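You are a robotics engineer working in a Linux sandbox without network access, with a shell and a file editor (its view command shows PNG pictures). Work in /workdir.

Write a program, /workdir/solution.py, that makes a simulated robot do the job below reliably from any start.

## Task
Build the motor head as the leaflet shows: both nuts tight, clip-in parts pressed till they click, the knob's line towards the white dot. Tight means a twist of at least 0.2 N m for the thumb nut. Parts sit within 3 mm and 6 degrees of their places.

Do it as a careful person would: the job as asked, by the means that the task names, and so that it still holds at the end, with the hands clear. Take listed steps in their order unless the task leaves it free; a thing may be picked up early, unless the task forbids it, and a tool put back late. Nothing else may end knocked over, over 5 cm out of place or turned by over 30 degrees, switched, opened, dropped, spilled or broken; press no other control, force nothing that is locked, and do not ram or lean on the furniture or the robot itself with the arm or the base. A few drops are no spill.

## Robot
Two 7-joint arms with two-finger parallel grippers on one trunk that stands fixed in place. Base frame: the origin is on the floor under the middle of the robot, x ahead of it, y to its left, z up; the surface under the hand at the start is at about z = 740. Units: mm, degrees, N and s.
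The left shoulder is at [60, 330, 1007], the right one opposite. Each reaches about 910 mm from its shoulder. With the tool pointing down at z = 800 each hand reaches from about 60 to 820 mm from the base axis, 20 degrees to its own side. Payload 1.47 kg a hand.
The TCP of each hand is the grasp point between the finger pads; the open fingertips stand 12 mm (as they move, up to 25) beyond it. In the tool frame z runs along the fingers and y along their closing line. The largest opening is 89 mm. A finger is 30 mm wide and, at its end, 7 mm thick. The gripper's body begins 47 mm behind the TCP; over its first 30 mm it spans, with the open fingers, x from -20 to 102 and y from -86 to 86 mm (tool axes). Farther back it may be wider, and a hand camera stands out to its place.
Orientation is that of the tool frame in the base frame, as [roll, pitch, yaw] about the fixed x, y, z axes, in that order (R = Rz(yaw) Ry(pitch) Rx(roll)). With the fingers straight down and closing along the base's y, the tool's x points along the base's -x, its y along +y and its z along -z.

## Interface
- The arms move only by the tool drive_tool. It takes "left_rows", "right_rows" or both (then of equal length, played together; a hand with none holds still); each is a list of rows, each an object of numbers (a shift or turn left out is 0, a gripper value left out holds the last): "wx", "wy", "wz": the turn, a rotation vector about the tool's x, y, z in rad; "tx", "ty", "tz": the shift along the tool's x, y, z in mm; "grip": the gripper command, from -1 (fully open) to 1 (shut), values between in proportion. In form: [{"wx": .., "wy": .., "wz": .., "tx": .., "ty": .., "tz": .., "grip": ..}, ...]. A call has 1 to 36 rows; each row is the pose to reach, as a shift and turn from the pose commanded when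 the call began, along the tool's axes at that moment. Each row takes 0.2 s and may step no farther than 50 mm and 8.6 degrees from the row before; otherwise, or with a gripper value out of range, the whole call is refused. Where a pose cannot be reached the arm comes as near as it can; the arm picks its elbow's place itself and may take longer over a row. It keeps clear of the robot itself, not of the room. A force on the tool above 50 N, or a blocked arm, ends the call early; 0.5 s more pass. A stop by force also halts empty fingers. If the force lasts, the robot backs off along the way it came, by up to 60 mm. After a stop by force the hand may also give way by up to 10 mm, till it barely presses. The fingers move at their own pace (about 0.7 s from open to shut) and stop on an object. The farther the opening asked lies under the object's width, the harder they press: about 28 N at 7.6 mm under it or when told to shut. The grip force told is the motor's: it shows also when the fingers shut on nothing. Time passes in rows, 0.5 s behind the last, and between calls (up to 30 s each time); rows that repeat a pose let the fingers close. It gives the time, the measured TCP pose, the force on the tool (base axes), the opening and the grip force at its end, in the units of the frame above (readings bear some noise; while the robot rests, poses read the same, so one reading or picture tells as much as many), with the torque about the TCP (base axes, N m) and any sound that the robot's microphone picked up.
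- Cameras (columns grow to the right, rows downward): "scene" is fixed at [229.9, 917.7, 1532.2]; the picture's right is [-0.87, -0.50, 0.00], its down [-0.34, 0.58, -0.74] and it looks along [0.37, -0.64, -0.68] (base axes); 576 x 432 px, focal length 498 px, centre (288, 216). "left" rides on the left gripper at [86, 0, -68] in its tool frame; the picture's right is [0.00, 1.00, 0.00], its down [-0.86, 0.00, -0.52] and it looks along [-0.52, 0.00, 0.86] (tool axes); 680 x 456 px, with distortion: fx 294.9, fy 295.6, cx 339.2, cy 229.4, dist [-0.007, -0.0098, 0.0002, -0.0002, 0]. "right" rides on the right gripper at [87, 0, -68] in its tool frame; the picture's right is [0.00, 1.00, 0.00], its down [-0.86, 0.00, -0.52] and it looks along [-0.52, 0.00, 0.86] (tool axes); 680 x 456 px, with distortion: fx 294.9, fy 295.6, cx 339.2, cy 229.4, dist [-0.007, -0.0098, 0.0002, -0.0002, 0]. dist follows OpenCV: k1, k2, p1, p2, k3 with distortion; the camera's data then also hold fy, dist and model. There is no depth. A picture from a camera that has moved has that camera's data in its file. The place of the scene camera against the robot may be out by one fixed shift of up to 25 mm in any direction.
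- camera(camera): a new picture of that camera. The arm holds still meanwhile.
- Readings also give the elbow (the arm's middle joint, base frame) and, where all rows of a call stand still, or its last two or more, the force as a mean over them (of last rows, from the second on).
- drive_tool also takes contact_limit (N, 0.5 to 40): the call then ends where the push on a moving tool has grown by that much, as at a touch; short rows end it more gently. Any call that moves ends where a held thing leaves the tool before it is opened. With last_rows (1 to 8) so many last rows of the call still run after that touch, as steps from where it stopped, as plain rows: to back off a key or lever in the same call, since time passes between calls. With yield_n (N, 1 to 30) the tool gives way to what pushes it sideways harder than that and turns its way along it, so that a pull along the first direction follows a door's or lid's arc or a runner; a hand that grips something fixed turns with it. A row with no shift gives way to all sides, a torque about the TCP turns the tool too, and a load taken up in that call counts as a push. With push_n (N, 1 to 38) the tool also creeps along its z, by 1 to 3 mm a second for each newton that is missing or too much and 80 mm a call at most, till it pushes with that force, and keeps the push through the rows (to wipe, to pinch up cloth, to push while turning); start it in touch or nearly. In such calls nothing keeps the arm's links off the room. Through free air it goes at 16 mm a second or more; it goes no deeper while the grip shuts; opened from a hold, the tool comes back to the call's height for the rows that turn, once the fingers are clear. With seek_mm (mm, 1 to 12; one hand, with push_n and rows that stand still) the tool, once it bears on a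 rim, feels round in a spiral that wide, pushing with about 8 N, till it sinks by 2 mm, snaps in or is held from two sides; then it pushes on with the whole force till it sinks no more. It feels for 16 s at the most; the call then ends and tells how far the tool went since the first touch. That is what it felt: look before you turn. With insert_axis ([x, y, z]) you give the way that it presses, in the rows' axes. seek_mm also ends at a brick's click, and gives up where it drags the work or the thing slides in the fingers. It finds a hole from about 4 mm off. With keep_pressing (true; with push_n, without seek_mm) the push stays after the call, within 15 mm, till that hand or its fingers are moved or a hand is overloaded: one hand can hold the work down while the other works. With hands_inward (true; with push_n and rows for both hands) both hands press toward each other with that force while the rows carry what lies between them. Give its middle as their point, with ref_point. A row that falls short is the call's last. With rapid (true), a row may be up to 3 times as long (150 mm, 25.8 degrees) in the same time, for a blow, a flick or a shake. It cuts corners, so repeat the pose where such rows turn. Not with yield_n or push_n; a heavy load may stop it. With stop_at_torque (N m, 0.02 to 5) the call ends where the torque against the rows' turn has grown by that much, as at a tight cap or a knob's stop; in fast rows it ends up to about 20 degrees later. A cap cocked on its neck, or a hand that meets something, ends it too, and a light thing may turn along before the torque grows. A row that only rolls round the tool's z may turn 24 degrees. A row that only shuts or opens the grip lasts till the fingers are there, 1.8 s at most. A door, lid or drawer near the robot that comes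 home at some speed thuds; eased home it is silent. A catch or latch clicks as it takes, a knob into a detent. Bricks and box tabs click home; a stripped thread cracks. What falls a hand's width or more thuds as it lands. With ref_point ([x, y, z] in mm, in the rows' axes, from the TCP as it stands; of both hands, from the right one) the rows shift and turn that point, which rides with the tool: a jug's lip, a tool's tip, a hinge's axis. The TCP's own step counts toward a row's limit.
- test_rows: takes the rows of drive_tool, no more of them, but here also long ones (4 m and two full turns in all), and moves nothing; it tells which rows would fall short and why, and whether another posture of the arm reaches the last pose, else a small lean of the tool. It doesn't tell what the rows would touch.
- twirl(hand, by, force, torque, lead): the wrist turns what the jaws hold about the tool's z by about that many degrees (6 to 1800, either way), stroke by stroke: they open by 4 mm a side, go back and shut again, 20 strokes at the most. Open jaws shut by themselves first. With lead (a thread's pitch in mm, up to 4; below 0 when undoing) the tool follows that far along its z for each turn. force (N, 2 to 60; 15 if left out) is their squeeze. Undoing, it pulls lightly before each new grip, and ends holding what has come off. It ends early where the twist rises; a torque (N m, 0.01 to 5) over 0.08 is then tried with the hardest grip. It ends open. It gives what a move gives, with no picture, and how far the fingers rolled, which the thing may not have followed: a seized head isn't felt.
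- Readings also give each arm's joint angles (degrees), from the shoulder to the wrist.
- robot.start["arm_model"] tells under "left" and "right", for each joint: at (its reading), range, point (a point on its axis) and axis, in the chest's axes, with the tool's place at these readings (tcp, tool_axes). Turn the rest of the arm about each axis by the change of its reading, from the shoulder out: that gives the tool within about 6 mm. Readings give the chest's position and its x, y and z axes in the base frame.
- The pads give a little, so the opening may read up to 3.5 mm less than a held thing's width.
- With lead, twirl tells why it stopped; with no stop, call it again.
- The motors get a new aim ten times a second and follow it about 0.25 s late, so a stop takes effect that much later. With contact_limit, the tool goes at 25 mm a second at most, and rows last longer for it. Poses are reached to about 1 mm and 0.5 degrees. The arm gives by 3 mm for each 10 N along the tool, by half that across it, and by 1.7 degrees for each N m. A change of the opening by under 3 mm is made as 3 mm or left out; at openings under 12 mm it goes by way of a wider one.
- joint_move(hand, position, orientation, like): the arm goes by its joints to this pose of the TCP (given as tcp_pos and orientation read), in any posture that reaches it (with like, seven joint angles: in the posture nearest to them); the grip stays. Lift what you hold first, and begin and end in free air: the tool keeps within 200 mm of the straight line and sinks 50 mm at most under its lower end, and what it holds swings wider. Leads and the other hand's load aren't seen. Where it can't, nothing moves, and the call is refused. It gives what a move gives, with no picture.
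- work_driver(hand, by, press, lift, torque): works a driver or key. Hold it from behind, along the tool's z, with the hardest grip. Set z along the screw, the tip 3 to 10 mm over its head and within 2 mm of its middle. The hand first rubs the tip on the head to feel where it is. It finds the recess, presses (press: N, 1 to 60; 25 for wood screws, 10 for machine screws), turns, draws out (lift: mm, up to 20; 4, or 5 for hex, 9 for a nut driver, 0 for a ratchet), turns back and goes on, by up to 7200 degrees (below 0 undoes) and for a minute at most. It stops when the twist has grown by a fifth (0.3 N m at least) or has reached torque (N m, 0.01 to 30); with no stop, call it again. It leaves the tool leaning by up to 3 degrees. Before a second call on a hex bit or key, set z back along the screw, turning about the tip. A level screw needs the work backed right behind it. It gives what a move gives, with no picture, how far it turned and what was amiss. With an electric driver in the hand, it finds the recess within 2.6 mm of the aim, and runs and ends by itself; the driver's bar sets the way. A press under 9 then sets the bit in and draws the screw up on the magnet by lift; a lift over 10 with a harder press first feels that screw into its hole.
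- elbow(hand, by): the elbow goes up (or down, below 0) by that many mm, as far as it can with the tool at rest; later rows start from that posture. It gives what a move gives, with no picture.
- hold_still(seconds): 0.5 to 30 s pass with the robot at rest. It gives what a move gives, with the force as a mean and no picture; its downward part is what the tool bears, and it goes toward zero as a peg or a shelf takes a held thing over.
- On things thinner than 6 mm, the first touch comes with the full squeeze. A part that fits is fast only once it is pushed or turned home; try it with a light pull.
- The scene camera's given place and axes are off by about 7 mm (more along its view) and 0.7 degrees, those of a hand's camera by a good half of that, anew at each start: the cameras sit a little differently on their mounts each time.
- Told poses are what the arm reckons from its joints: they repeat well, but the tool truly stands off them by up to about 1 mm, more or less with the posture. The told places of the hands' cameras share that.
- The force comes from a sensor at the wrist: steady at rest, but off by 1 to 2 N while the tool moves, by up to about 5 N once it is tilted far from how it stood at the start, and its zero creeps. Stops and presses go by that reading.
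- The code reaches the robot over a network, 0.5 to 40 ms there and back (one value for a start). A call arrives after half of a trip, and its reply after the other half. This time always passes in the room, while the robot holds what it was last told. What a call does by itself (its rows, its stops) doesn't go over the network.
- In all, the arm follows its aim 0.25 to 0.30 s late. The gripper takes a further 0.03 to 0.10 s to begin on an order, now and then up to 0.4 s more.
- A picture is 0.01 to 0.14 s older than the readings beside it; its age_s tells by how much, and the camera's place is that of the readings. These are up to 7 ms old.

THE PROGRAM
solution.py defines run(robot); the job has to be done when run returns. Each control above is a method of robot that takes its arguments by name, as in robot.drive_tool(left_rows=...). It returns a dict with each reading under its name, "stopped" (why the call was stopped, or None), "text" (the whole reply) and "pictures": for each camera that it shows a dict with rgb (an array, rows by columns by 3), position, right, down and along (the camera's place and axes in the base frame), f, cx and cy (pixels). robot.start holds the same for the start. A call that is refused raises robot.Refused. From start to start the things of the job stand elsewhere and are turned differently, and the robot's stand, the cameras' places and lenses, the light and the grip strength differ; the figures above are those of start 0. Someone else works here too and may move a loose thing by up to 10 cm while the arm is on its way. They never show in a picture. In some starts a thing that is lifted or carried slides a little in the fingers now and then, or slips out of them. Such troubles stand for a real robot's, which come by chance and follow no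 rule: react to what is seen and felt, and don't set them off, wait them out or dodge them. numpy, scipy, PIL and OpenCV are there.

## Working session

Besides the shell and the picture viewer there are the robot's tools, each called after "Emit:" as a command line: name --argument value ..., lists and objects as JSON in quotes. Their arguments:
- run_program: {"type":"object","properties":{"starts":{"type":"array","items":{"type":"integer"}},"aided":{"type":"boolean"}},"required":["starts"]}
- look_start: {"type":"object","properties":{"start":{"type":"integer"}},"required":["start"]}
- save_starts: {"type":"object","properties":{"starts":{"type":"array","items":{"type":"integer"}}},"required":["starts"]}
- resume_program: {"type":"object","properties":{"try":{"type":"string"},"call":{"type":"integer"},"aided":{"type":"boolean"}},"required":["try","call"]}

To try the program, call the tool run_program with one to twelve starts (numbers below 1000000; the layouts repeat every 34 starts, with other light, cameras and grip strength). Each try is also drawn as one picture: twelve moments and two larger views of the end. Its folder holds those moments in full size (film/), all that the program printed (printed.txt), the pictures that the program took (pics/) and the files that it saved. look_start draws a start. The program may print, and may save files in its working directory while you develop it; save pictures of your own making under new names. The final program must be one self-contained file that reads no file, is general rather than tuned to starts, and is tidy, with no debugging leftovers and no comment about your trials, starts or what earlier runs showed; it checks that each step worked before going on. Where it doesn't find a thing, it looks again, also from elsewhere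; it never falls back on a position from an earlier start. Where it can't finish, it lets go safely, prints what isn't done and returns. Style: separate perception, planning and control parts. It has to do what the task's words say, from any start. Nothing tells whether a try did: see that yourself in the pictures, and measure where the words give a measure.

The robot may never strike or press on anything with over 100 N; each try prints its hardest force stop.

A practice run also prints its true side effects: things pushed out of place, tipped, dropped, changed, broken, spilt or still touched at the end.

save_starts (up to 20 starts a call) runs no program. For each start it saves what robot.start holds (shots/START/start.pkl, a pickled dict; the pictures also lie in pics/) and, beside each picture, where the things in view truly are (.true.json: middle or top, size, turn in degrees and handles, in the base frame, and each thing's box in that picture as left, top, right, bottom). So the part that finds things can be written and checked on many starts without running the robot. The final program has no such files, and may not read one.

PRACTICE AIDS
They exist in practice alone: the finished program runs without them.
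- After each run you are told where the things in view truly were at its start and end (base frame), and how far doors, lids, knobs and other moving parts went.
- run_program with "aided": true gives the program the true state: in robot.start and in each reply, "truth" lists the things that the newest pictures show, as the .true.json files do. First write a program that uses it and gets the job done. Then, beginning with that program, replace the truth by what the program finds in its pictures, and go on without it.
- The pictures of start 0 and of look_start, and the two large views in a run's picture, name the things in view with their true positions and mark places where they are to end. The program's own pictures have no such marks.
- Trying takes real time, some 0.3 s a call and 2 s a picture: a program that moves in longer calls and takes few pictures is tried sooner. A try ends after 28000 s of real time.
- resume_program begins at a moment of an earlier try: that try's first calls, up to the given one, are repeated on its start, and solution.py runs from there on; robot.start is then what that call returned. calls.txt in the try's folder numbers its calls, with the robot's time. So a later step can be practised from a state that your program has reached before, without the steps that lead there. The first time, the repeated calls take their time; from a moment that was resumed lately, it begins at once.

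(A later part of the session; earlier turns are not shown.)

```bash
cd /workdir && ls && wc -l src/* && grep -E "^(STEP|TRANSFER|SETBACK|FLIP|NOFLIP|DROP| refind| TRUE| set down)" runs/040_start79/log.txt | cut -c1-220 | head -80
```

```text
base.py
build.py
cal.pkl
dev.py
devtail.py
ed.py
exp1.py
exp2.py
exp3.py
exp4.py
exph.py
final_036.py
fit12.pkl
kin.py
lg.sh
lint.py
m.py
meas.py
mfit.py
pics
pv.py
py
runs
shots
show.sh
sm.py
solution.py
src
src_ctx10
src_ctx4
src_ctx9
start0
sweep.py
t_fam.py
t_felt.py
t_head.py
t_hold.py
t_kin.py
t_knob.py
t_mount.py
t_peck.py
t_plan.py
t_rest.py
t_show.py
t_stuck.py
t_survey.py
t_why.py
util.py
v
worlds
worlds_old
   295 src/10_geometry.py
   310 src/20_catalogue.py
   771 src/30_perception.py
   786 src/40_planning.py
   285 src/50_control.py
   452 src/60_job.py
  2899 total
STEP 12 thumb nut call 529 sim 1111 cpu 2
TRANSFER thumb nut [469.04 -92.06 749.  ] lean 0 right tilt 60>30 w27 to table [487.21 -30.5  753.5 ]
 set down 0.57
 refind thumb nut q4.2 s0.82 [495.37 -34.42 753.5 ] lean 90 i008_refind
TRANSFER thumb nut [495.42 -34.51 753.5 ] lean 90 right tilt 30>60 w27 to table [495. -35. 758.]
 set down 6.45
 refind thumb nut q5.0 s0.79 [494.1  -36.2  743.35] lean 5 i016_refind
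TRANSFER thumb nut [494.1  -36.2  743.35] lean 5 right tilt 55>30 w27 to table [502.79 -39.5  753.5 ]
 set down 2.52
 refind thumb nut q4.2 s0.86 [489.2  -29.37 753.5 ] lean 90 i025_refind
TRANSFER thumb nut [489.2  -29.37 753.5 ] lean 90 right tilt 30>60 w27 to table [495. -35. 758.]
 set down 6.32
 refind thumb nut q5.1 s0.80 [495.29 -37.1  743.43] lean 9 i033_refind
 refind thumb nut q5.1 s0.79 [495.66 -37.98 746.  ] lean 24 i039_refind
 TRUE thumb nut [495. -36. 749.] in deck [ 166. -111.    0.] yaw 158.0 tilt 180.0 model off [ 0.3 -1.7 -4.1]
FLIPPED call 645
TRANSFER thumb nut [495.32 -37.72 744.92] lean 16 left tilt 16>0 w27 to cover
SETBACK the nut didn't come tight call 675
 refind thumb nut q5.3 s0.69 [665.54 189.23 884.71] lean 33 i055_refind
TRANSFER thumb nut [665.54 189.23 884.71] lean 33 left tilt 3>30 w27 to table [615. 400. 740.]
SETBACK the thumb nut slipped out of the fingers call 698
 refind thumb nut q5.1 s0.70 [679.98 239.56 890.48] lean 167 i067_refind
 refind thumb nut q5.0 s0.64 [679.53 237.48 884.7 ] lean 29 i068_refind
TRANSFER thumb nut [679.98 239.56 890.48] lean 167 left tilt 87>15 w27 to table [510.5    7.79 753.5 ]
SETBACK the thumb nut slipped out of the fingers call 720
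 refind thumb nut q5.4 s0.71 [694.72 265.   883.45] lean 39 i078_refind
 refind thumb nut q5.3 s0.73 [694.34 262.23 889.46] lean 143 i079_refind
TRANSFER thumb nut [694.72 265.   883.45] lean 39 left tilt 6>45 w27 to table [600. 460. 740.]
SETBACK the thumb nut slipped out of the fingers call 741
 refind thumb nut q5.6 s0.77 [710.39 283.86 884.33] lean 29 i089_refind
 refind thumb nut q5.5 s0.78 [710.44 283.94 884.5 ] lean 29 i090_refind
TRANSFER thumb nut [710.39 283.86 884.33] lean 29 left tilt 2>30 w27 to table [600. 475. 740.]
SETBACK the thumb nut slipped out of the fingers call 762
 refind thumb nut q6.0 s0.90 [721.54 297.88 882.25] lean 6 i099_refind
 refind thumb nut q5.5 s0.71 [720.5  297.7  884.74] lean 23 i100_refind
TRANSFER thumb nut [721.54 297.88 882.25] lean 6 left tilt 6>0 w27 to cover
SETBACK the cover isn't where it was call 784
SETBACK the thumb nut slipped out of the fingers call 788
 refind thumb nut q5.1 s0.83 [744.85 337.31 888.59] lean 180 i112_refind
TRANSFER thumb nut [744.85 337.31 888.59] lean 180 left tilt 75>15 w27 to table [520.5   52.79 753.5 ]
SETBACK the thumb nut slipped out of the fingers call 810
 refind thumb nut q5.6 s0.75 [753.31 349.61 884.57] lean 23 i119_refind
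 refind thumb nut q5.4 s0.70 [753.3  349.65 884.75] lean 24 i120_refind
TRANSFER thumb nut [753.31 349.61 884.57] lean 23 left tilt 8>30 w27 to table [585. 525. 740.]
TRANSFER thumb nut [755.1  351.85 884.57] lean 23 left tilt 22>45 w27 to table [585. 525. 740.]
SETBACK the thumb nut slipped out of the fingers call 834
 refind thumb nut q5.8 s0.82 [773.21 381.4  882.58] lean 9 i129_refind
TRANSFER thumb nut [773.21 381.4  882.58] lean 9 left tilt 21>30 w27 to table [575. 540. 740.]
SETBACK the thumb nut slipped out of the fingers call 854
 refind thumb nut q5.9 s0.81 [798.7  407.31 882.81] lean 13 i135_refind
TRANSFER thumb nut [798.7  407.31 882.81] lean 13 left tilt 32>45 w27 to table [575. 550. 740.]
SETBACK the thumb nut slipped out of the fingers call 877
 refind thumb nut q5.5 s0.76 [805.76 466.23 881.56] lean 4 i144_refind
 TRUE thumb nut [806. 467. 889.] in deck [-62.3  60.5 140. ] yaw -13.0 tilt 180.0 model off [-0.2 -0.8 -7.4]
STEP 13 thumb nut call 892 sim 2069 cpu 227
TRANSFER thumb nut [409.04 446.7  749.  ] lean 0 left tilt 15>15 w27 to table [540. 555. 740.]
 set down -0.2
TRANSFER thumb nut [540. 555. 749.] lean 0 left tilt 0>0 w27 to table [505. 670. 740.]
 set down -0.1
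TRANSFER thumb nut [505. 670. 749.] lean 0 left tilt 0>0 w27 to table [545. 560. 740.]
 set down -0.2
TRANSFER thumb nut [545. 560. 749.] lean 0 left tilt 0>0 w27 to table [505. 670. 740.]
 set down 0.2
TRANSFER thumb nut [505. 670. 749.] lean 0 left tilt 0>0 w27 to table [545. 560. 740.]
 set down -0.0
TRANSFER thumb nut [545. 560. 749.] lean 0 left tilt 0>0 w27 to table [505. 670. 740.]
 set down 0.1
TRANSFER thumb nut [505. 670. 749.] lean 0 left tilt 0>0 w27 to table [545. 560. 740.]
 set down 0.2
TRANSFER thumb nut [545. 560. 749.] lean 0 left tilt 0>0 w27 to table [505. 670. 740.]
 set down 0.1
SETBACK the thumb nut didn't come to lie as planned call 1045
 refind thumb nut q5.7 s0.89 [505.01 669.76 749.  ] lean 0 i166_refind
TRANSFER thumb nut [505.03 669.79 749.  ] lean 0 left tilt 0>0 w27 to table [545. 560. 740.]
 set down -0.2
TRANSFER thumb nut [545. 560. 749.] lean 0 left tilt 0>0 w27 to table [505. 670. 740.]
 set down 0.1
TRANSFER thumb nut [505. 670. 749.] lean 0 left tilt 0>0 w27 to table [545. 560. 740.]
 set down -0.1
TRANSFER thumb nut [545. 560. 749.] lean 0 left tilt 0>0 w27 to table [505. 670. 740.]
```

```bash
cd /workdir && cat src/20_catalogue.py
```

```text
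# ======================================================================================
# Catalogue: what the things look like, how they may lie, where they are held and where they belong
# ======================================================================================

ORANGE, RED, YELLOW, GREEN, BLUE, NAVY, WHITE, GREY, SLATE, BLACK, TABLE, ANY, PRINT = range(13)
MIRROR = TABLE

TABLE_TOP, TABLE_WIDTH = 740.0, 1350.0
OPEN = 88.8
FINGER_GAP = 5.0  # between an open finger and a part
CLIP = dict(clips=True, push=45.0)

UPRIGHT, UPSIDE_DOWN = np.eye(4), turn(X, 180)
ON_X_SIDE, ON_Y_SIDE = turn(Y, 90), turn(X, 90)


@dataclass(eq=False)
class Grip:
    """A place to hold a part: the pads close along an axis of the part, on a patch of its faces."""
    axis: np.ndarray
    width: float
    centre: tuple = None
    patch: tuple = None      # the patch's size across and along the part's z; a line on a round face
    penalty: float = 0.0
    headings: int = 1        # in how many directions about the part's z the same grip can be taken
    steepest: float = 180.0  # how far the tool may lean from the part's z
    way_out: float = 0.0     # how far the hand backs out before it rises, since a finger may lie under the part

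    @property
    def openings(self):
        """Of the fingers as they hold the part, and as they come and go."""
        return self.width, min(self.width + 2 * FINGER_GAP, OPEN)


@dataclass(eq=False)
class Kind:
    """One kind of thing. Its frame has z along the way it is put in, and the origin at its foot."""
    name: str
    shape: Shape
    colour: int
    order: int = 1           # how often it looks the same in one turn about z; 0 if it is round
    rests: tuple = (UPRIGHT,)
    rare_rests: tuple = ()
    reversible: bool = False  # whether it looks the same upside down
    grips: tuple = ()
    entry: float = 0.0       # its way from the mouth of its place down to its seat
    lead_in: float = 3.5     # how much of that way it has to go till it can't catch on anything
    squeeze: float = OPEN    # how far under its width the jaws are told to shut
    touch: float = 4.0       # the force with which its place is felt for
    stride: float = 1.0      # the scale of the steps by which its place is felt for
    feels: int = 22          # how often its place is felt for in one hold; in a light grip it creeps with each touch
    push: float = 0.0        # the most force with which the fingertips press it home; 0 if it is set down by hand
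    push_point: tuple = (0, 0)
    push_opening: int = 0    # of the fingers as they press
    clips: bool = False
    tight: bool = False      # whether it needs a push all the way in; upside down it drops in and doesn't click

    def resting(self, rest):
        """The pose in which it lies so on the table, with its middle over the origin."""
        centred = rest @ shift(*-self.shape.centre)
        return shift(z=TABLE_TOP - moved(centred, self.shape.hull)[:, 2].min()) @ centred

    def is_resting(self, place):
        """Whether a pose is one of the usual ways to lie on the table."""
        ways = (rest @ symmetry for rest in self.rests for symmetry in self.symmetries(24))
        return any(dot(way[2, :3], place[2, :3]) > 0.99 for way in ways)

    def symmetries(self, steps=12):
        """The turns that leave it looking the same."""
        count = self.order or steps
        return [turn(Z, 360 * k / count) for k in range(count)]

    def reversal(self):
        """The turn that makes its two ends change places."""
        return shift(z=self.shape.high[2]) @ UPSIDE_DOWN


@dataclass(eq=False)
class Thing:
    kind: Kind
    pose: np.ndarray

    @property
    def centre(self):
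        return moved(self.pose, self.kind.shape.centre)


def clearance(points, things, limit=30.0):
    """How far points are from the nearest of some things, up to a limit; below 0 inside one."""
    flat = points.reshape(-1, 3)
    nearest = np.full(len(flat), limit)
    low, high = flat.min(0) - limit, flat.max(0) + limit
    for thing in things:
        shape, centre = thing.kind.shape, thing.centre
        if (centre + shape.radius > low).all() and (centre - shape.radius < high).all():
            local = moved(inverse(thing.pose), flat)
            near = (np.abs(local - shape.centre) < shape.high - shape.centre + limit).all(1)
            if near.any():
                nearest[near] = np.minimum(nearest[near], shape.clearance(local[near]))
    return nearest.reshape(points.shape[:-1])


def mirrored(make):
    return [make(1), make(-1)]


def mark(size, z, colour, at=(0, 0), **options):
    return Solid(size, (z, z), colour, at, **options)


DECK_FLOOR, WELL_FLOOR, COVER_TOP = 8.0, 12.0, 132.0

DECK = Kind("deck", Shape([
    Solid(241, (0, DECK_FLOOR), BLACK, edges=False),
    Solid(247, (7, 16), ORANGE, hole=241),
    Solid(139, (DECK_FLOOR, 30), BLACK, hole=133),
    Solid(133, (DECK_FLOOR, WELL_FLOOR), BLACK, edges=False),
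    Solid(55.5, (WELL_FLOOR, 14.5), BLACK, hole=49.6),
    *mirrored(lambda s: Solid((29.4, 63.6), (DECK_FLOOR, 26), BLACK, (86 * s, 0), hole=(23.3, 57.6))),
    Solid((67.5, 23.3), (DECK_FLOOR, 18), BLACK, (0, -86), hole=(61.5, 17.5)),
    Solid((71.4, 27.3), (DECK_FLOOR, 26), BLACK, (0, 87), hole=(65.3, 21.3)),
    Solid(31, (DECK_FLOOR, 22), WHITE, (-62, -62), hole=24),
    Solid((29.4, 29.4), (DECK_FLOOR, 18), WHITE, (62, -62), hole=(23.2, 23.2)),
    *mirrored(lambda s: Solid((36, 34), (0, 15), BLACK, (142 * s, 0), bevel=2)),
    *mirrored(lambda s: mark(11, 15, BLACK, (144 * s, 0))),
    *mirrored(lambda s: Solid(14, (DECK_FLOOR, 138), BLACK, (61 * s, 61))),
    *mirrored(lambda s: Solid(6, (138, 156), ANY, (61 * s, 61))),
], 4), BLACK)

COVER = Kind("cover", Shape([
    Solid(232, (0, 6), BLACK, edges=False),
    Solid(237, (6, 18), ORANGE),
    *[Solid(229 - 5.5 * k, (18 + 28 * k, 46 + 28 * k), BLACK, edges=False) for k in range(4)],
    Solid(210, (COVER_TOP - 2, COVER_TOP), BLACK),
    Solid(52, (COVER_TOP, 148.5), BLACK, hole=44),
    Solid(5.7, (COVER_TOP, 143), ANY, (44, -58)),
    mark((33, 40), COVER_TOP, ORANGE, (-42, -60), hole=(24, 31)),
    mark(5.4, COVER_TOP, WHITE, (44, -35)),
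    mark(10.5, COVER_TOP, BLACK, (0, -78)),
    *mirrored(lambda s: mark(7.8, COVER_TOP, BLACK, (61 * s, 61))),
    *mirrored(lambda s: mark((15, 24), COVER_TOP, BLACK, (70 * s, 0))),
], 4), BLACK, grips=(Grip(Y, 52, (0, 0, 140.5), (0, 16), headings=24, steepest=30),), entry=18, lead_in=16.3)

RACK = Kind("rack", Shape([
    Solid((200, 40), (0, 22), SLATE, bevel=1.5),
    Solid((226, 30), (0, 3), ANY, edges=False),
    *[mark(size, 22, BLACK, (x, 0)) for size, x in ((11, -84), (11, -27), (10.2, 25), ((23.3, 30.4), 77))],
]), SLATE)

LEAFLET = Kind("leaflet", Shape([Solid((420, 301), (-3, 0), PRINT)], 10), WHITE, rests=(turn(X, 60),))

LEAFLET_FOOT = Kind("leaflet's foot", Shape([Solid((430, 200), (0, 3), PRINT, (0, 92))], 20), WHITE)
FOOT_UNDER_LEAFLET = shift(y=-150.5) @ turn(X, -60)

POST = Kind("cord post", Shape([
    Solid(9.4, (0, 13), ORANGE, bevel=1), Solid(15.7, (13, 39), ORANGE), Solid(25, (39, 45), ORANGE, bevel=2),
], 2), ORANGE, order=0, rests=(turn(Y, 80),), rare_rests=(UPSIDE_DOWN, turn(Y, 105)),
    grips=(Grip(Y, 25, (0, 0, 42), (0, 5)), Grip(Z, 45, (0, 0, 22.5), (6, 6), 6), Grip(Y, 15.7, (0, 0, 22), (0, 16), 12)),
    entry=13, **CLIP)

BOARD = Kind("speed board", Shape([
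    Solid((60, 16), (0, 10.5), BLACK, bevel=1), Solid((68, 2), (10.5, 56), GREEN, (0, 3)),
    Solid((26, 10), (20, 50), ANY, (15, -3)), Solid((19, 7), (41, 51), YELLOW, (-18, -1.5)),
]), GREEN, rests=(UPRIGHT, ON_Y_SIDE), rare_rests=(turn(X, -95),),
    grips=(Grip(X, 68, (0, 3, 34), (2, 44)), Grip(Z, 56, (0, 3, 28), (2, 56), 6), Grip(X, 60, (0, -3, 5.2), (9, 9), 12)),
    entry=10, push_point=(0, 3), **CLIP)

CAPACITOR = Kind("capacitor", Shape([
    Solid(22, (0, 46), NAVY, bevel=1), mark(19, 46, WHITE),
], 2), NAVY, order=0, rests=(UPRIGHT, ON_X_SIDE), rare_rests=(UPSIDE_DOWN,),
    grips=(Grip(Y, 22, (0, 0, 23), (0, 44)), Grip(Z, 46, (0, 0, 23), (14, 14), 3)), entry=14, tight=True, **CLIP)

RELAY = Kind("relay", Shape([
    Solid((22, 22), (0, 30), YELLOW, bevel=1.5),
], 2), YELLOW, order=4, rests=(UPRIGHT, ON_X_SIDE), reversible=True,
    grips=(Grip(Y, 22, (0, 0, 15), (19, 27)), Grip(Z, 30, (0, 0, 15), (19, 19), 3)), entry=10, tight=True, **CLIP)

SILENCER = Kind("silencer", Shape([
    Solid((22, 56), (0, 66), GREY, bevel=2),
]), GREY, order=2, rare_rests=(ON_X_SIDE, ON_Y_SIDE), reversible=True,
    grips=(Grip(X, 22, (0, 0, 33), (52, 62)), Grip(Y, 56, (0, 0, 33), (18, 62), 4)), entry=18,
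    lead_in=9, squeeze=6, feels=8, push=6)

FILTER = Kind("exhaust filter", Shape([
    Solid((64, 20), (0, 60), GREEN, hole=None, bevel=1),
    Solid((52, 20.6), (6, 52), ANY, edges=False),
]), GREEN, order=2, rare_rests=(ON_X_SIDE, ON_Y_SIDE),
    grips=(Grip(Y, 20, (0, 0, 30), (60, 58)), Grip(X, 64, (0, 0, 30), (18, 58), 4)), entry=18,
    push=30)

GASKET = Kind("gasket", Shape([
    Solid(92, (0, 10), RED, hole=59, bevel=1),
]), RED, order=0, reversible=True,
    grips=(Grip(Y, 20.6, (0, 35.7, 5), (24, 9)),), entry=8, lead_in=4.5, squeeze=6, feels=8)

MOTOR = Kind("motor", Shape([
    Solid(129.4, (0, 39), MIRROR), Solid(122.2, (39, 44.5), GREY),
    Solid((80, 44), (44.5, 78), SLATE, edges=False), Solid((62, 60), (44.5, 78), SLATE, edges=False),
    Solid(56, (78, 88), ANY, edges=False), Solid((118, 14), (78, 90), ANY, edges=False),
    Solid((95.5, 27), (88, 98), BLACK, bevel=1), *mirrored(lambda s: Solid(9, (98, 100), WHITE, (37 * s, 0))),
    Solid(29.6, (98, 112.5), ANY, bevel=0.8), mark(27, 112.5, WHITE, edges=False),
], 2.5), SLATE, order=2, grips=(Grip(Y, 60, (0, 0, 61), (30, 30), steepest=45),), entry=12, push=10)

MOUNT = Kind("motor mount", Shape([
    Solid(42, (0, 15), BLUE, hole=30.5, bevel=1),
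], 2), BLUE, order=0, rare_rests=(ON_X_SIDE,), reversible=True,
    grips=(Grip(Y, 42.4, (0, 0, 7.5), (0, 14)),), entry=12,
    lead_in=5.5, squeeze=0.8, touch=1.6, stride=0.8, feels=7, push=20, push_opening=26)

NUT = Kind("thumb nut", Shape([
    Solid(13.7, (0, 7), ANY), Solid(27, (7, 18), WHITE, bevel=1), mark(6, 18, BLACK),
], 2), WHITE, order=0, rare_rests=(UPSIDE_DOWN, ON_X_SIDE),
    grips=(Grip(Y, 27, (0, 0, 12.5), (0, 10)),), entry=16, push=3)

LAMP = Kind("pilot lens", Shape([
    Solid(8.6, (0, 11.7), BLACK, bevel=1), Solid(14, (11.7, 17), GREEN), Solid(14, (13, 22.3), GREEN, bevel=2.5),
], 1.5), GREEN, order=0, rests=(ON_X_SIDE,), rare_rests=(UPSIDE_DOWN,),
    grips=(Grip(Y, 14, (0, 0, 16), (0, 8)), Grip(Z, 22.3, (0, 0, 11.2), (6, 6), 6)), entry=11.7, **CLIP)

ROCKER = Kind("rocker", Shape([
    Solid((21.5, 28.7), (0, 16.8), BLACK), Solid((26, 33), (16.8, 19), BLACK), Solid((18, 25), (19, 25), RED, bevel=1),
], 2), RED, order=2, rests=(UPRIGHT, turn(Y, 82), turn(X, 82)), rare_rests=(UPSIDE_DOWN,),
    grips=(Grip(X, 26, (0, 0, 18), (33, 2)), Grip(Y, 33, (0, 0, 18), (26, 2), 3), Grip(X, 18, (0, 0, 22), (23, 5), 2),
           Grip(X, 21.5, (0, 0, 8), (26, 14), 8), Grip(Y, 28.7, (0, 0, 8), (19, 14), 8)), entry=14.5, lead_in=6, **CLIP)

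KNOB = Kind("knob", Shape([
    Solid(29, (0, 17.8), GREY, bevel=1.5), mark((3, 13), 17.8, WHITE, (0, 7)),
], 1.5), GREY, rare_rests=(UPSIDE_DOWN, ON_X_SIDE),
    grips=(Grip(Y, 29.7, (0, 0, 9), (0, 15), headings=24),), entry=10, **CLIP)

PAD = Kind("air filter pad", Shape([
    Solid(41, (0, 15), YELLOW, bevel=1.5),
], 2), YELLOW, order=0, rare_rests=(ON_X_SIDE,), reversible=True,
    grips=(Grip(Y, 41, (0, 0, 7.5), (0, 13)),), entry=16.5, squeeze=5, feels=8, push=6)

CAP = Kind("vent cap", Shape([
    Solid(59, (0, 15), ORANGE, hole=52, bevel=2), Solid(53, (10.5, 15), ORANGE, edges=False),
    mark(6, 15, BLACK), mark(42, 15, ANY, hole=30, edges=False),
], 2.5), ORANGE, order=0, rare_rests=(UPSIDE_DOWN, ON_X_SIDE),
    grips=(Grip(Y, 59, (0, 0, 7.5), (0, 13)),), entry=10, **CLIP)

HANDLE = Kind("handle", Shape([
    Solid((160, 26), (49.5, 63.5), ORANGE, bevel=3),
    *mirrored(lambda s: Solid((20, 26), (8.6, 49.5), ORANGE, (70 * s, 0), bevel=2)),
    *mirrored(lambda s: Solid((13.4, 22), (0, 8.6), ORANGE, (70 * s, 0), bevel=1)),
]), ORANGE, order=2, rests=(UPRIGHT, ON_Y_SIDE), rare_rests=(UPSIDE_DOWN,),
    grips=(Grip(Y, 26, (0, 0, 56.5), (60, 9)), Grip(X, 20, (70, 0, 28), (22, 38), 10, way_out=50)), entry=8.6, **CLIP)

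# Everything on the table. Of things alike in colour the larger come first, so that no small one is seen in a large one.
LANDMARKS = (LEAFLET, COVER, DECK, RACK, GASKET, HANDLE, FILTER, MOTOR)
SMALL_PARTS = (BOARD, SILENCER, SILENCER, CAP, PAD, MOUNT, RELAY, CAPACITOR, POST, POST, NUT, NUT, KNOB, ROCKER, LAMP)

# Places in the rack in which a part stands upright.
NESTS = ((POST, RACK, shift(-84, 0, 9)), (POST, RACK, shift(-27, 0, 9)),
         (LAMP, RACK, shift(25, 0, 10.3)), (ROCKER, RACK, shift(77, 0, 5.2)))

# The leaflet's steps in their order: the part, what it goes onto, and its seat in that thing's frame.
STEPS = (
    (POST, DECK, shift(-144, 0, 2)), (POST, DECK, shift(144, 0, 2)),
    (BOARD, DECK, shift(0, -86, DECK_FLOOR)),
    (CAPACITOR, DECK, shift(-62, -62, DECK_FLOOR)), (RELAY, DECK, shift(62, -62, DECK_FLOOR)),
    (SILENCER, DECK, shift(-86, 0, DECK_FLOOR)), (SILENCER, DECK, shift(86, 0, DECK_FLOOR)),
    (FILTER, DECK, shift(0, 87, DECK_FLOOR)),
    (GASKET, DECK, shift(0, 0, WELL_FLOOR)),
    (MOTOR, DECK, shift(0, 0, WELL_FLOOR + 6)),
    (MOUNT, MOTOR, shift(0, 0, 98.5)),
    (COVER, DECK, shift(0, 0, DECK_FLOOR)),
    (NUT, COVER, shift(-61, 61, COVER_TOP)), (NUT, COVER, shift(61, 61, COVER_TOP)),
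    (LAMP, COVER, shift(0, -78, COVER_TOP - 11.7)), (ROCKER, COVER, shift(-42, -60, COVER_TOP - 15)),
    (KNOB, COVER, shift(44, -58, COVER_TOP + 0.2)),
    (PAD, COVER, shift(0, 0, COVER_TOP)),
    (CAP, COVER, shift(0, 0, COVER_TOP + 6)),
    (HANDLE, COVER, shift(0, 0, COVER_TOP - 8)),
)


def fingertip(opening):
    """How far the fingertips stand beyond the TCP."""
    return np.sqrt(55.0 ** 2 - (opening / 2 - 9) ** 2) - 30.04


@functools.lru_cache(maxsize=None)
def hand_kind(opening):
    """The gripper, its camera and the wrist in the tool frame."""
    tip, side = fingertip(opening), opening / 2

    def finger(s):
        return [Solid((31, 7), (tip - 42, tip), BLACK, (0, s * (side + 3.5))),
                Solid((17, 12), (tip - 42, tip - 7), BLACK, (0, s * (side + 6)), edges=False),
                Solid((28, 22), (tip - 58, tip - 34), BLACK, (0, s * (side + 8)), edges=False),
                Solid((28, side + 42), (tip - 85, tip - 52), BLACK, (0, s * (side + 42) / 2), edges=False)]
    return Kind("hand", Shape([
        *finger(1), *finger(-1),
        Solid((56, 100), (-80, -46), BLACK, edges=False), Solid((78, 100), (-150, -80), BLACK, edges=False),
        Solid((34, 38), (-132, -83), BLACK, (-46, 0), edges=False),
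        Solid((46, 46), (-105, -60), BLACK, (90, 0), edges=False),
        Solid((70, 30), (-165, -105), BLACK, (65, 0), edges=False),
        Solid(96, (-290, -150), ANY, edges=False),
    ], 6), BLACK)


def fingertip_kind():
    """The ends of the open fingers, by which a hand's camera finds out how it sits."""
    tip, side = 11.45, OPEN / 2
    return Kind("fingertips", Shape([solid for s in (1, -1) for solid in (
        Solid((30.9, 5), (tip - 9, tip), BLACK, (0.6, s * (side + 4.5))),
        Solid((29.1, 2), (tip - 9, tip - 0.9), BLACK, (0.6, s * (side + 1))),
        Solid((30.9, 7), (tip - 39, tip - 9), BLACK, (0.6, s * (side + 3.5)), edges=False))], 1), BLACK)
```

```bash
cd /workdir && sed -n 1,400p src/30_perception.py
```

```text
# ======================================================================================
# Perception
# ======================================================================================

COARSE = 2  # pixels of a picture to one of its backdrop, each way
FARTHEST = 980  # how far ahead of the robot things are looked for
NEARBY = 110  # how far about a place a look at it shows things well


def likelihoods():
    """Log of the chance that a surface of each colour (rows) is labelled with each colour (columns)."""
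    chances = np.full((PRINT + 1, ANY + 1), 0.01)
    for colour in (ORANGE, RED, YELLOW, GREEN, BLUE, NAVY):
        chances[colour, [colour, BLACK]] = 0.85, 0.03
    neutrals = [WHITE, GREY, SLATE, BLACK]
    chances[WHITE, neutrals] = 0.55, 0.3, 0.06, 0.01
    chances[GREY, [TABLE, ANY, *neutrals]] = 0.025, 0.035, 0.04, 0.5, 0.33, 0.04
    chances[SLATE, neutrals] = 0.01, 0.08, 0.62, 0.2
    chances[BLACK, neutrals] = 0.005, 0.02, 0.3, 0.6
    chances[TABLE, [TABLE, ANY, *neutrals]] = 0.88, 0.02, 0.01, 0.015, 0.02, 0.02
    chances[[ANY, PRINT]] = 0.025
    chances[ANY, [TABLE, ANY, *neutrals]] = 0.14, 0.1, 0.12, 0.16, 0.16, 0.16
    chances[PRINT, [TABLE, ANY, *neutrals]] = 0.02, 0.04, 0.42, 0.22, 0.09, 0.06
    chances[[BLUE, NAVY, NAVY, ORANGE], [NAVY, BLUE, BLACK, RED]] = 0.06, 0.06, 0.1, 0.03
    return np.log(chances).astype(np.float32)


LIKELIHOOD = likelihoods()


def hue_saturation_value(image):
    hue, saturation, value = cv2.split(cv2.cvtColor(image.astype(np.float32), cv2.COLOR_RGB2HSV))
    return (hue + 30) % 360 - 30, saturation, value


def label_colours(image, table_tone):
    """Names the colour of each pixel, after balancing the picture by the table's known tone."""
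    hue, saturation, value = hue_saturation_value(image * (140, 110, 90) / table_tone)
    labels = np.select([value > 215, value > 125, value > 60], [WHITE, GREY, SLATE], BLACK)
    tinted = (saturation > 0.22) & (value * saturation > 14)
    labels[tinted] = ANY
    for colour, low, high, least in ((TABLE, 12, 36, 0), (ORANGE, 13, 35, 0.58), (RED, -20, 13, 0.48),
                                     (YELLOW, 35, 72, 0.45), (GREEN, 80, 160, 0.3), (BLUE, 195, 225, 0.42),
                                     (NAVY, 225, 265, 0.3)):
        labels[tinted & (hue > low) & (hue <= high) & (saturation > least)] = colour
    labels[(labels == ORANGE) & (value < 75)] = TABLE
    return labels.astype(np.int8)


@dataclass(eq=False)
class Camera:
    """What has been learnt of a hand's camera: how it sits against its told place, and how the table looks in it."""
    offset: np.ndarray = field(default_factory=lambda: np.eye(4))
    pivot: np.ndarray = field(default_factory=lambda: np.zeros(3))
    table_tone: np.ndarray = field(default_factory=lambda: np.array([140.0, 110.0, 90.0]))


class View:
    """One picture of a hand's camera, freed of distortion, with what is known to be in it."""

    def __init__(self, picture, camera, hand):
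        self.camera, self.hand = camera, hand
        axes = np.stack([picture["right"], picture["down"], picture["along"]], 1)
        self.told = pose(Rotation.from_matrix(axes).as_matrix(), picture["position"])
        self.focal = np.array([picture["f"], picture.get("fy", picture["f"])], np.float32)
        self.middle = np.array([picture["cx"], picture["cy"]], np.float32) - 0.5
        lens = np.array([[self.focal[0], 0, self.middle[0]], [0, self.focal[1], self.middle[1]], [0, 0, 1]])
        self.size = np.array(picture["rgb"].shape[1::-1])
        maps = cv2.initUndistortRectifyMap(lens, np.asarray(picture.get("dist", np.zeros(5)), float), None, lens,
                                           tuple(self.size), cv2.CV_32FC1)
        straight = cv2.remap(picture["rgb"].astype(np.float32), *maps, cv2.INTER_CUBIC, borderMode=cv2.BORDER_REPLICATE)
        self.image = cv2.GaussianBlur(np.clip(straight, 0, 255), (0, 0), 0.6)
        small = cv2.resize(self.image, tuple(self.size // COARSE), interpolation=cv2.INTER_AREA)
        hue, saturation, value = hue_saturation_value(small)
        brown = (hue > 15) & (hue < 42) & (saturation > 0.22) & (saturation < 0.58) & (value > 60)
        if brown.mean() > 0.06:
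            camera.table_tone = np.median(small[brown], 0)
        self.colours = label_colours(small, camera.table_tone)
        self.bare = (self.colours == TABLE) & (np.abs(small.mean(2) / camera.table_tone.mean() - 0.97) < 0.25)
        self.stage([], None)

    @property
    def pose(self):
        return self.told @ self.camera.offset

    @property
    def eye(self):
        return self.pose[:3, 3]

    def project(self, points):
        """Pixels of points, and whether they are in the picture."""
        return self.pixels_of(moved(inverse(self.pose), points))

    def pixels_of(self, local):
        depth = np.maximum(local[..., 2], 1)
        u, v = (local[..., k] / depth * self.focal[k] + self.middle[k] for k in (0, 1))
        return np.stack([u, v], -1), (depth > 15) & (u > 3) & (v > 3) & (u < self.size[0] - 4) & (v < self.size[1] - 4)

    def rays(self, low, high):
        """The lines of sight through a window of the backdrop."""
        cells = np.stack(np.meshgrid(np.arange(low[0], high[0]), np.arange(low[1], high[1])), -1)
        flat = ((cells + 0.5) * COARSE - 0.5 - self.middle) / self.focal
        return unit(np.concatenate([flat, np.ones_like(flat[..., :1])], -1)) @ self.pose[:3, :3].T

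    def stage(self, things, table):
        """Makes the backdrop anew: the depth, the owner and the colour of what is known at each pixel."""
        shape = self.colours.shape
        self.depth, self.owner = np.full(shape, np.inf, np.float32), np.zeros(shape, np.int64)
        self.shown = np.full(shape, ANY, np.int8)
        if table is not None:
            rays = self.rays((0, 0), shape[::-1])
            ground = self.eye + rays * (TABLE_TOP - self.eye[2]) / np.minimum(rays[..., 2:], -1e-3)
            self.shown[table.inset(ground) > 0] = TABLE
        for thing in [self.hand, *things]:
            self.paint(thing)

    def paint(self, thing):
        """Adds a thing to the backdrop."""
        back, to_camera = inverse(thing.pose), inverse(self.pose) @ thing.pose
        eye = moved(back, self.eye)
        for solid in thing.kind.shape.solids:
            local = moved(to_camera, solid.hull_points())
            if local[:, 2].max() < 15 or (thing is self.hand and solid.clearance(eye) < 10):
                continue
            pixels = (local[:, :2] / np.maximum(local[:, 2:], 5) * self.focal + self.middle) / COARSE
            low, high = (np.clip(p, 0, self.size // COARSE).astype(int) for p in (pixels.min(0), pixels.max(0) + 1))
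            if (high <= low).any():
                continue
            rays = self.rays(low, high).reshape(-1, 3) @ back[:3, :3].T
            depth = solid.hit(eye, np.where(np.abs(rays) < 1e-9, 1e-9, rays)).reshape((high - low)[::-1])
            window = np.s_[low[1]:high[1], low[0]:high[0]]
            nearer = depth < self.depth[window]
            self.depth[window][nearer], self.owner[window][nearer] = depth[nearer], id(thing)
            self.shown[window][nearer] = solid.colour

    def cell(self, pixels):
        """Indices into the backdrop."""
        return tuple(np.clip((pixels[..., k] + 0.5) / COARSE, 0, int(self.size[k]) // COARSE - 1).astype(int) for k in (1, 0))

    def hidden(self, pixels, ranges, thing=None):
        """Whether something else stands before points at these pixels and distances."""
        cell = self.cell(pixels)
        return (self.depth[cell] < ranges - 2) & (self.owner[cell] != id(thing))

    def gain(self, colour, pixels, ground=None):
        """How much better a colour explains pixels than another one does, or else the backdrop."""
        cell = self.cell(pixels)
        ground = self.shown[cell] if ground is None else ground
        return LIKELIHOOD[colour, self.colours[cell]] - LIKELIHOOD[ground, self.colours[cell]]

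    def sample(self, pixels):
        pixels = pixels.astype(np.float32)
        return cv2.remap(self.image, pixels[..., 0], pixels[..., 1], cv2.INTER_LINEAR, borderMode=cv2.BORDER_REPLICATE)


@dataclass
class Table:
    """The table's top as a rectangle."""
    low: np.ndarray
    high: np.ndarray

    def inset(self, points):
        """How far points lie inside its edges, seen from above."""
        return np.minimum(points[..., :2] - self.low, self.high - points[..., :2]).min(-1)


def ground_grid(low, high, spacing, height):
    xs, ys = (np.arange(a, b + spacing / 2, spacing) for a, b in zip(low, high))
    return np.stack(np.broadcast_arrays(xs[:, None], ys[None], height), -1)


def find_table(views):
    """Finds the table's borders as long straight edges in its plane, on which the pictures agree."""
    grid = ground_grid((200, -800), (1300, 1200), 4, TABLE_TOP)
    steps = []
    for view in views:
        pixels, seen = view.project(grid)
        tones = np.where((seen & ~view.hidden(pixels, np.inf))[..., None], np.log(view.sample(pixels) + 10), np.nan)
        steps.append([np.abs(np.roll(tones, 1, axis) - np.roll(tones, -1, axis)).max(2) for axis in (0, 1)])
    steps = np.array(steps, np.float32)
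    borne_out = (steps > 0.05).sum(0) > 0.6 * np.isfinite(steps).sum(0)
    xs, ys = grid[:, 0, 0], grid[0, :, 1]
    across = borne_out[0][:, (ys > -350) & (ys < 750)].mean(1)
    front, back = (xs[side > max(0.35, 0.8 * side.max())] for side in (across * (xs < 500), across * (xs > 950)))
    along = ndimage.uniform_filter1d(borne_out[1][(xs > 450) & (xs < 900)].mean(0), 3)
    right = ys[(along + np.interp(ys + TABLE_WIDTH, ys, along, right=-1)).argmax()]
    return Table(np.array([front.max(initial=xs[0]) - 3, right]), np.array([back.min(initial=xs[-1]), right + TABLE_WIDTH]))


# ---- Fitting by edges ----

def find_edges(view, thing, reach):
    """Pairs the thing's edges with those of a picture, within about that many pixels.

    Gives the points, the pixels that each moves per mm of shift, how far off the picture's edge is, and a weight.
    """
    shape, eye = thing.kind.shape, view.eye
    if not view.project(moved(thing.pose, shape.hull))[1].any():
        return None
    local_eye = moved(inverse(thing.pose), eye)
    points, tangents, probes, _, outline = shape.contours(local_eye)
    points, tangents = moved(thing.pose, points), tangents @ thing.pose[:3, :3].T
    pixels, seen = view.project(points)
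    ranges = np.linalg.norm(points - eye, axis=1)
    for nudge in ((0, 0), (3, 0), (-3, 0), (0, 3), (0, -3)):
        seen &= ~view.hidden(pixels + nudge, ranges - 2 * any(nudge), thing)
    seen[seen] = ~np.isfinite(shape.hit(probes[seen], unit(local_eye - probes[seen])))
    if seen.sum() < 4:
        return None
    points, tangents, pixels, outline = points[seen], tangents[seen], pixels[seen], outline[seen]
    along = unit(view.project(points + 0.3 * tangents)[0] - pixels)
    across = np.stack([-along[:, 1], along[:, 0]], 1)
    gains = np.stack([dot(view.project(points + 0.1 * axis)[0] - pixels, across) / 0.1 for axis in (X, Y, Z)], 1)
    steps = np.arange(-np.ceil(2.5 * reach) - 1, np.ceil(2.5 * reach) + 1.1, 0.5)
    line = pixels[:, None] + steps[:, None] * across[:, None]
    profile = sum(view.sample(line + k * along[:, None]) for k in (-1.2, 0, 1.2)) / 3
    slope, steps = np.linalg.norm(profile[:, 2:] - profile[:, :-2], axis=2), steps[1:-1]
    peaks = (slope[:, 1:-1] >= slope[:, 2:]) & (slope[:, 1:-1] > slope[:, :-2])
    merit = np.sqrt(slope[:, 1:-1]) * peaks * np.exp(-0.5 * (steps[1:-1] / reach) ** 2)
    rows, best = np.arange(len(merit)), merit.argmax(1) + 1
    before, peak, after = (slope[rows, best + k] for k in (-1, 0, 1))
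    offsets = steps[best] + 0.25 * (before - after) / np.minimum(before - 2 * peak + after, -1e-6)
    weights = np.clip((peak - 3) / 15, 0, 1) * (merit.max(1) > 0) * np.where(outline, 1, 0.6)
    return points, gains, offsets, weights


FIXED = np.zeros((6, 6))
PLANAR = np.diag([10, 10, 0, 0, 0, 0.15])
FREE = np.diag([5, 5, 5, 0.08, 0.08, 0.15])
WIDE = (10, 7, 5, 3, 2, 1.5, 1, 1)


def fit_edges(things, views, freedom=PLANAR, reaches=(3, 2, 1.5, 1, 1), camera_freedom=FIXED):
    """Moves things, and cameras on their mounts, till the things' edges lie on those of the pictures.

    The columns of a freedom are the shifts and turns that may be made, each of its likely size.
    Gives for each thing how many points of its edges the pictures bear out, and how many they should show.
    """
    cameras = list(dict.fromkeys(view.camera for view in views))
    starts = {item: 6 * k for k, item in enumerate([*things, *cameras])}
    total = np.zeros(6 * len(starts))
    for reach in reaches:
        normal, pull, support = np.eye(len(total)), -total, {thing: np.zeros(2) for thing in things}
        for view, thing in itertools.product(views, things):
            found = find_edges(view, thing, reach)
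            if found is None:
                continue
            points, gains, offsets, weights = found
            support[thing] += ((np.abs(offsets) < 1.2) & (weights > 0.1)).sum(), len(offsets)
            axes, pivot = view.pose[:3, :3], moved(view.pose, view.camera.pivot)
            rows = np.c_[np.c_[gains, np.cross(points - thing.centre, gains)] @ freedom,
                         -np.c_[gains @ axes, np.cross(points - pivot, gains) @ axes] @ camera_freedom]
            index = np.r_[starts[thing] + np.arange(6), starts[view.camera] + np.arange(6)]
            weighted = rows * (weights / (1 + (offsets / (0.6 * reach)) ** 2) / reach ** 2)[:, None]
            normal[np.ix_(index, index)] += weighted.T @ rows
            pull[index] += weighted.T @ offsets
        step = np.linalg.solve(normal, pull)
        total = total + step
        for thing in things:
            thing.pose = twisted(thing.pose, freedom @ step[starts[thing]:][:6], thing.centre)
        for camera in cameras:
            camera.offset = camera.offset @ twisted(np.eye(4), camera_freedom @ step[starts[camera]:][:6], camera.pivot)
    return list(support.values())


def calibrate_by_fingers(views):
    """Finds how a camera sits from its own open fingertips, in several pictures of that camera."""
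    view = copy.copy(views[0])
    view.image, view.depth = np.mean([v.image for v in views], 0), np.full_like(view.depth, np.inf)
    tips, camera = Thing(fingertip_kind(), view.hand.pose), view.camera
    to_camera = inverse(view.told) @ tips.pose
    eye, shape = moved(inverse(to_camera), np.zeros(3)), tips.kind.shape
    points, _, probes, _, outline = shape.contours(eye)
    points = moved(to_camera, points[outline & ~np.isfinite(shape.hit(probes, unit(eye - probes)))])
    inside = moved(to_camera, shape.points[::12])
    shifts = np.array(list(itertools.product(np.arange(-14, 14.1), repeat=3)))[:, None]
    grey = np.log(view.image.mean(2) + 15)
    slope = cv2.GaussianBlur(np.hypot(*np.gradient(grey)), (0, 0), 1.5)

    def mean_at(layer, samples):
        pixels = np.clip(view.pixels_of(samples - shifts)[0].round().astype(int), 0, view.size - 1)
        return layer[pixels[..., 1], pixels[..., 0]].mean(1)
    best = shifts[(8 * mean_at(slope, points) - mean_at(grey, inside[::4])).argmax(), 0]
    camera.offset, camera.pivot = shift(*best), points.mean(0) - best
    fit_edges([tips], [view], FIXED, (3, 2, 1.5, 1, 1), np.diag([2, 2, 2, 0, 0, 0.008]))


# ---- Finding by colour ----

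@functools.lru_cache(maxsize=None)
def colour_samples(kind, count=160):
    """Points of a kind's surface, its rarer colours favoured: points, normals, colours and areas."""
    shape = kind.shape
    colours = np.array([solid.colour for solid in shape.solids])[shape.owner]
    chance = np.bincount(colours)[colours] ** -0.6 * (colours != MIRROR)
    marks = (np.arange(count) + np.arange(count) * 0.618 % 1) / count
    chosen = np.searchsorted(np.cumsum(chance) / chance.sum(), marks, "right")
    areas = shape.spacing ** 2 * chance.sum() / (count * chance[chosen])
    return shape.points[chosen].astype(np.float32), shape.normals[chosen].astype(np.float32), colours[chosen], areas


def colour_gain(kind, poses, views, count=160, ground=None):
    """For each pose of a kind, how much better than the backdrop it explains the pictures, and how many pixels."""
    points, normals, colours, areas = colour_samples(kind, count)
    gains, covered = np.zeros(len(poses)), np.zeros(len(poses))
    for view in views:
        local = (inverse(view.pose) @ poses).astype(np.float32)
        centres = local[:, :3, :3] @ kind.shape.centre + local[:, :3, 3]
        rows = (np.abs(centres[:, :2]) < centres[:, 2:] * view.size / 2 / view.focal + 1.5 * kind.shape.radius).all(1)
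        if not rows.any():
            continue
        axes = local[rows, :3, :3].transpose(0, 2, 1)
        spots = points @ axes + local[rows, None, :3, 3]
        pixels, seen = view.pixels_of(spots)
        seen &= ~view.hidden(pixels, np.sqrt(dot(spots, spots)))
        facing = np.maximum(-dot(normals @ axes, spots), 0) / np.maximum(spots[..., 2], 15) ** 3
        weights = seen * areas * facing * view.focal.prod()
        gains[rows] += dot(weights, view.gain(colours, pixels, ground))
        covered[rows] += weights.sum(1)
    return gains, covered


def colour_votes(kind, views, points):
    """How well the pictures agree that a kind's colour, yet unexplained, is at some points."""
    votes, weights = np.zeros(points.shape[:-1]), np.full(points.shape[:-1], 0.5)
    for view in views:
        pixels, seen = view.project(points)
        seen &= ~view.hidden(pixels, np.linalg.norm(points - view.eye, axis=-1))
        votes += seen * np.maximum(view.gain(kind.colour, pixels), -1.5)
        weights += seen
    return np.maximum(votes / weights, 0) ** 2


def likely_spots(kind, views, low, high, count):
    """The places on the table where a kind may well lie."""
    hull = moved(kind.resting(kind.rests[0]), kind.shape.hull)
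    size = np.sort(np.ptp(hull, axis=0)[:2]) @ (0.75, 0.25)
    spacing = max(size / 8, 3)
    grid = ground_grid(low, high, spacing, hull[:, 2].mean())
    mass = colour_votes(kind, views, grid)
    score, spots, reach = ndimage.gaussian_filter(mass, 0.3 * size / spacing), [], kind.shape.radius + 4
    least = max(0.03, 0.04 * score.max())
    while len(spots) < count and score.max() > least:
        peak = spot = grid[np.unravel_index(score.argmax(), score.shape)]
        for _ in range(3):
            near = np.linalg.norm(grid - spot, axis=2) < reach
            spot = np.average(grid[near], 0, mass[near] + 1e-9)
        score *= np.interp(np.linalg.norm(grid - peak, axis=2) / reach, (0.6, 0.7, 1.5, 2), (0, 0.3, 0.6, 1))
        if all(np.linalg.norm(spot - other) > 0.4 * reach for other in spots):
            spots.append(spot)
    return spots


def sliding(stride):
    """The moves of a thing that lies on the table."""
    return np.diag([stride, stride, 0, 0, 0, 0.2])[[0, 1, 5]]


def tumbling(stride):
    """The moves of a thing that may lie anyhow."""
    return np.diag([stride] * 3 + [0.25] * 3)


def climb(kind, views, starts, moves):
    """The pose that best explains the colours, found from some poses on by ever smaller shifts and turns."""
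    def nudged(poses, amounts):
        return twisted(poses, amounts @ moves, poses[..., :3, :3] @ kind.shape.centre + poses[..., :3, 3])
    poses, steps = np.array(starts), np.ones((len(starts), len(moves)))
    signs = np.vstack([np.zeros(len(moves)), np.eye(len(moves)), -np.eye(len(moves))])
    for kept, samples in [(len(poses), 120)] * 4 + [(10, 250)] * 3 + [(4, 600)] * 4 + [(1, 1500)] * 4:
        poses, steps = poses[:kept], steps[:kept]
        trials = nudged(poses[:, None], signs * steps[:, None]).reshape(-1, 4, 4)
        gains = colour_gain(kind, trials, views, samples)[0].reshape(-1, len(signs))
        rise = np.maximum(gains[:, 1:] - gains[:, :1], 0)
        move = (rise > 0.3 * rise.max(1, keepdims=True)) @ signs[1:]
        order = np.argsort(-gains.max(1))
        poses, steps = nudged(poses, move * steps)[order], (steps * np.where(move != 0, 0.9, 0.65))[order]
    return poses[0]


def top_shades(thing, views, points):
    """How much brighter than most of them some points on a thing's top look; all 0 if no picture shows them."""
    points, total, weights = moved(thing.pose, points + thing.kind.shape.high[2] * Z), np.zeros(points.shape[:2]), 1e-9
    for view in views:
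        pixels, seen = view.project(points)
        ranges = np.linalg.norm(points - view.eye, axis=2)
        if (seen & ~view.hidden(pixels, ranges, thing)).all():
            values, weight = view.sample(pixels).mean(2), (200 / ranges.mean()) ** 4
            total, weights = total + weight * (values / np.median(values) - 1), weights + weight
    return total / weights


def read_knob(knob, views):
    """Corrects the pose of a knob by the face that is up: one has the shaft's dark hole, the other the line."""
    upright = Thing(KNOB, knob.pose @ KNOB.reversal() if lean(knob.pose) > 90 else knob.pose)
    rings = np.array([1, 7, 9, 11])[:, None, None] * spins("z", np.radians(np.arange(0, 360, 30.0)))[..., 1]
    middle = top_shades(upright, views, rings)[0].mean()
    trace("knob", middle)
```

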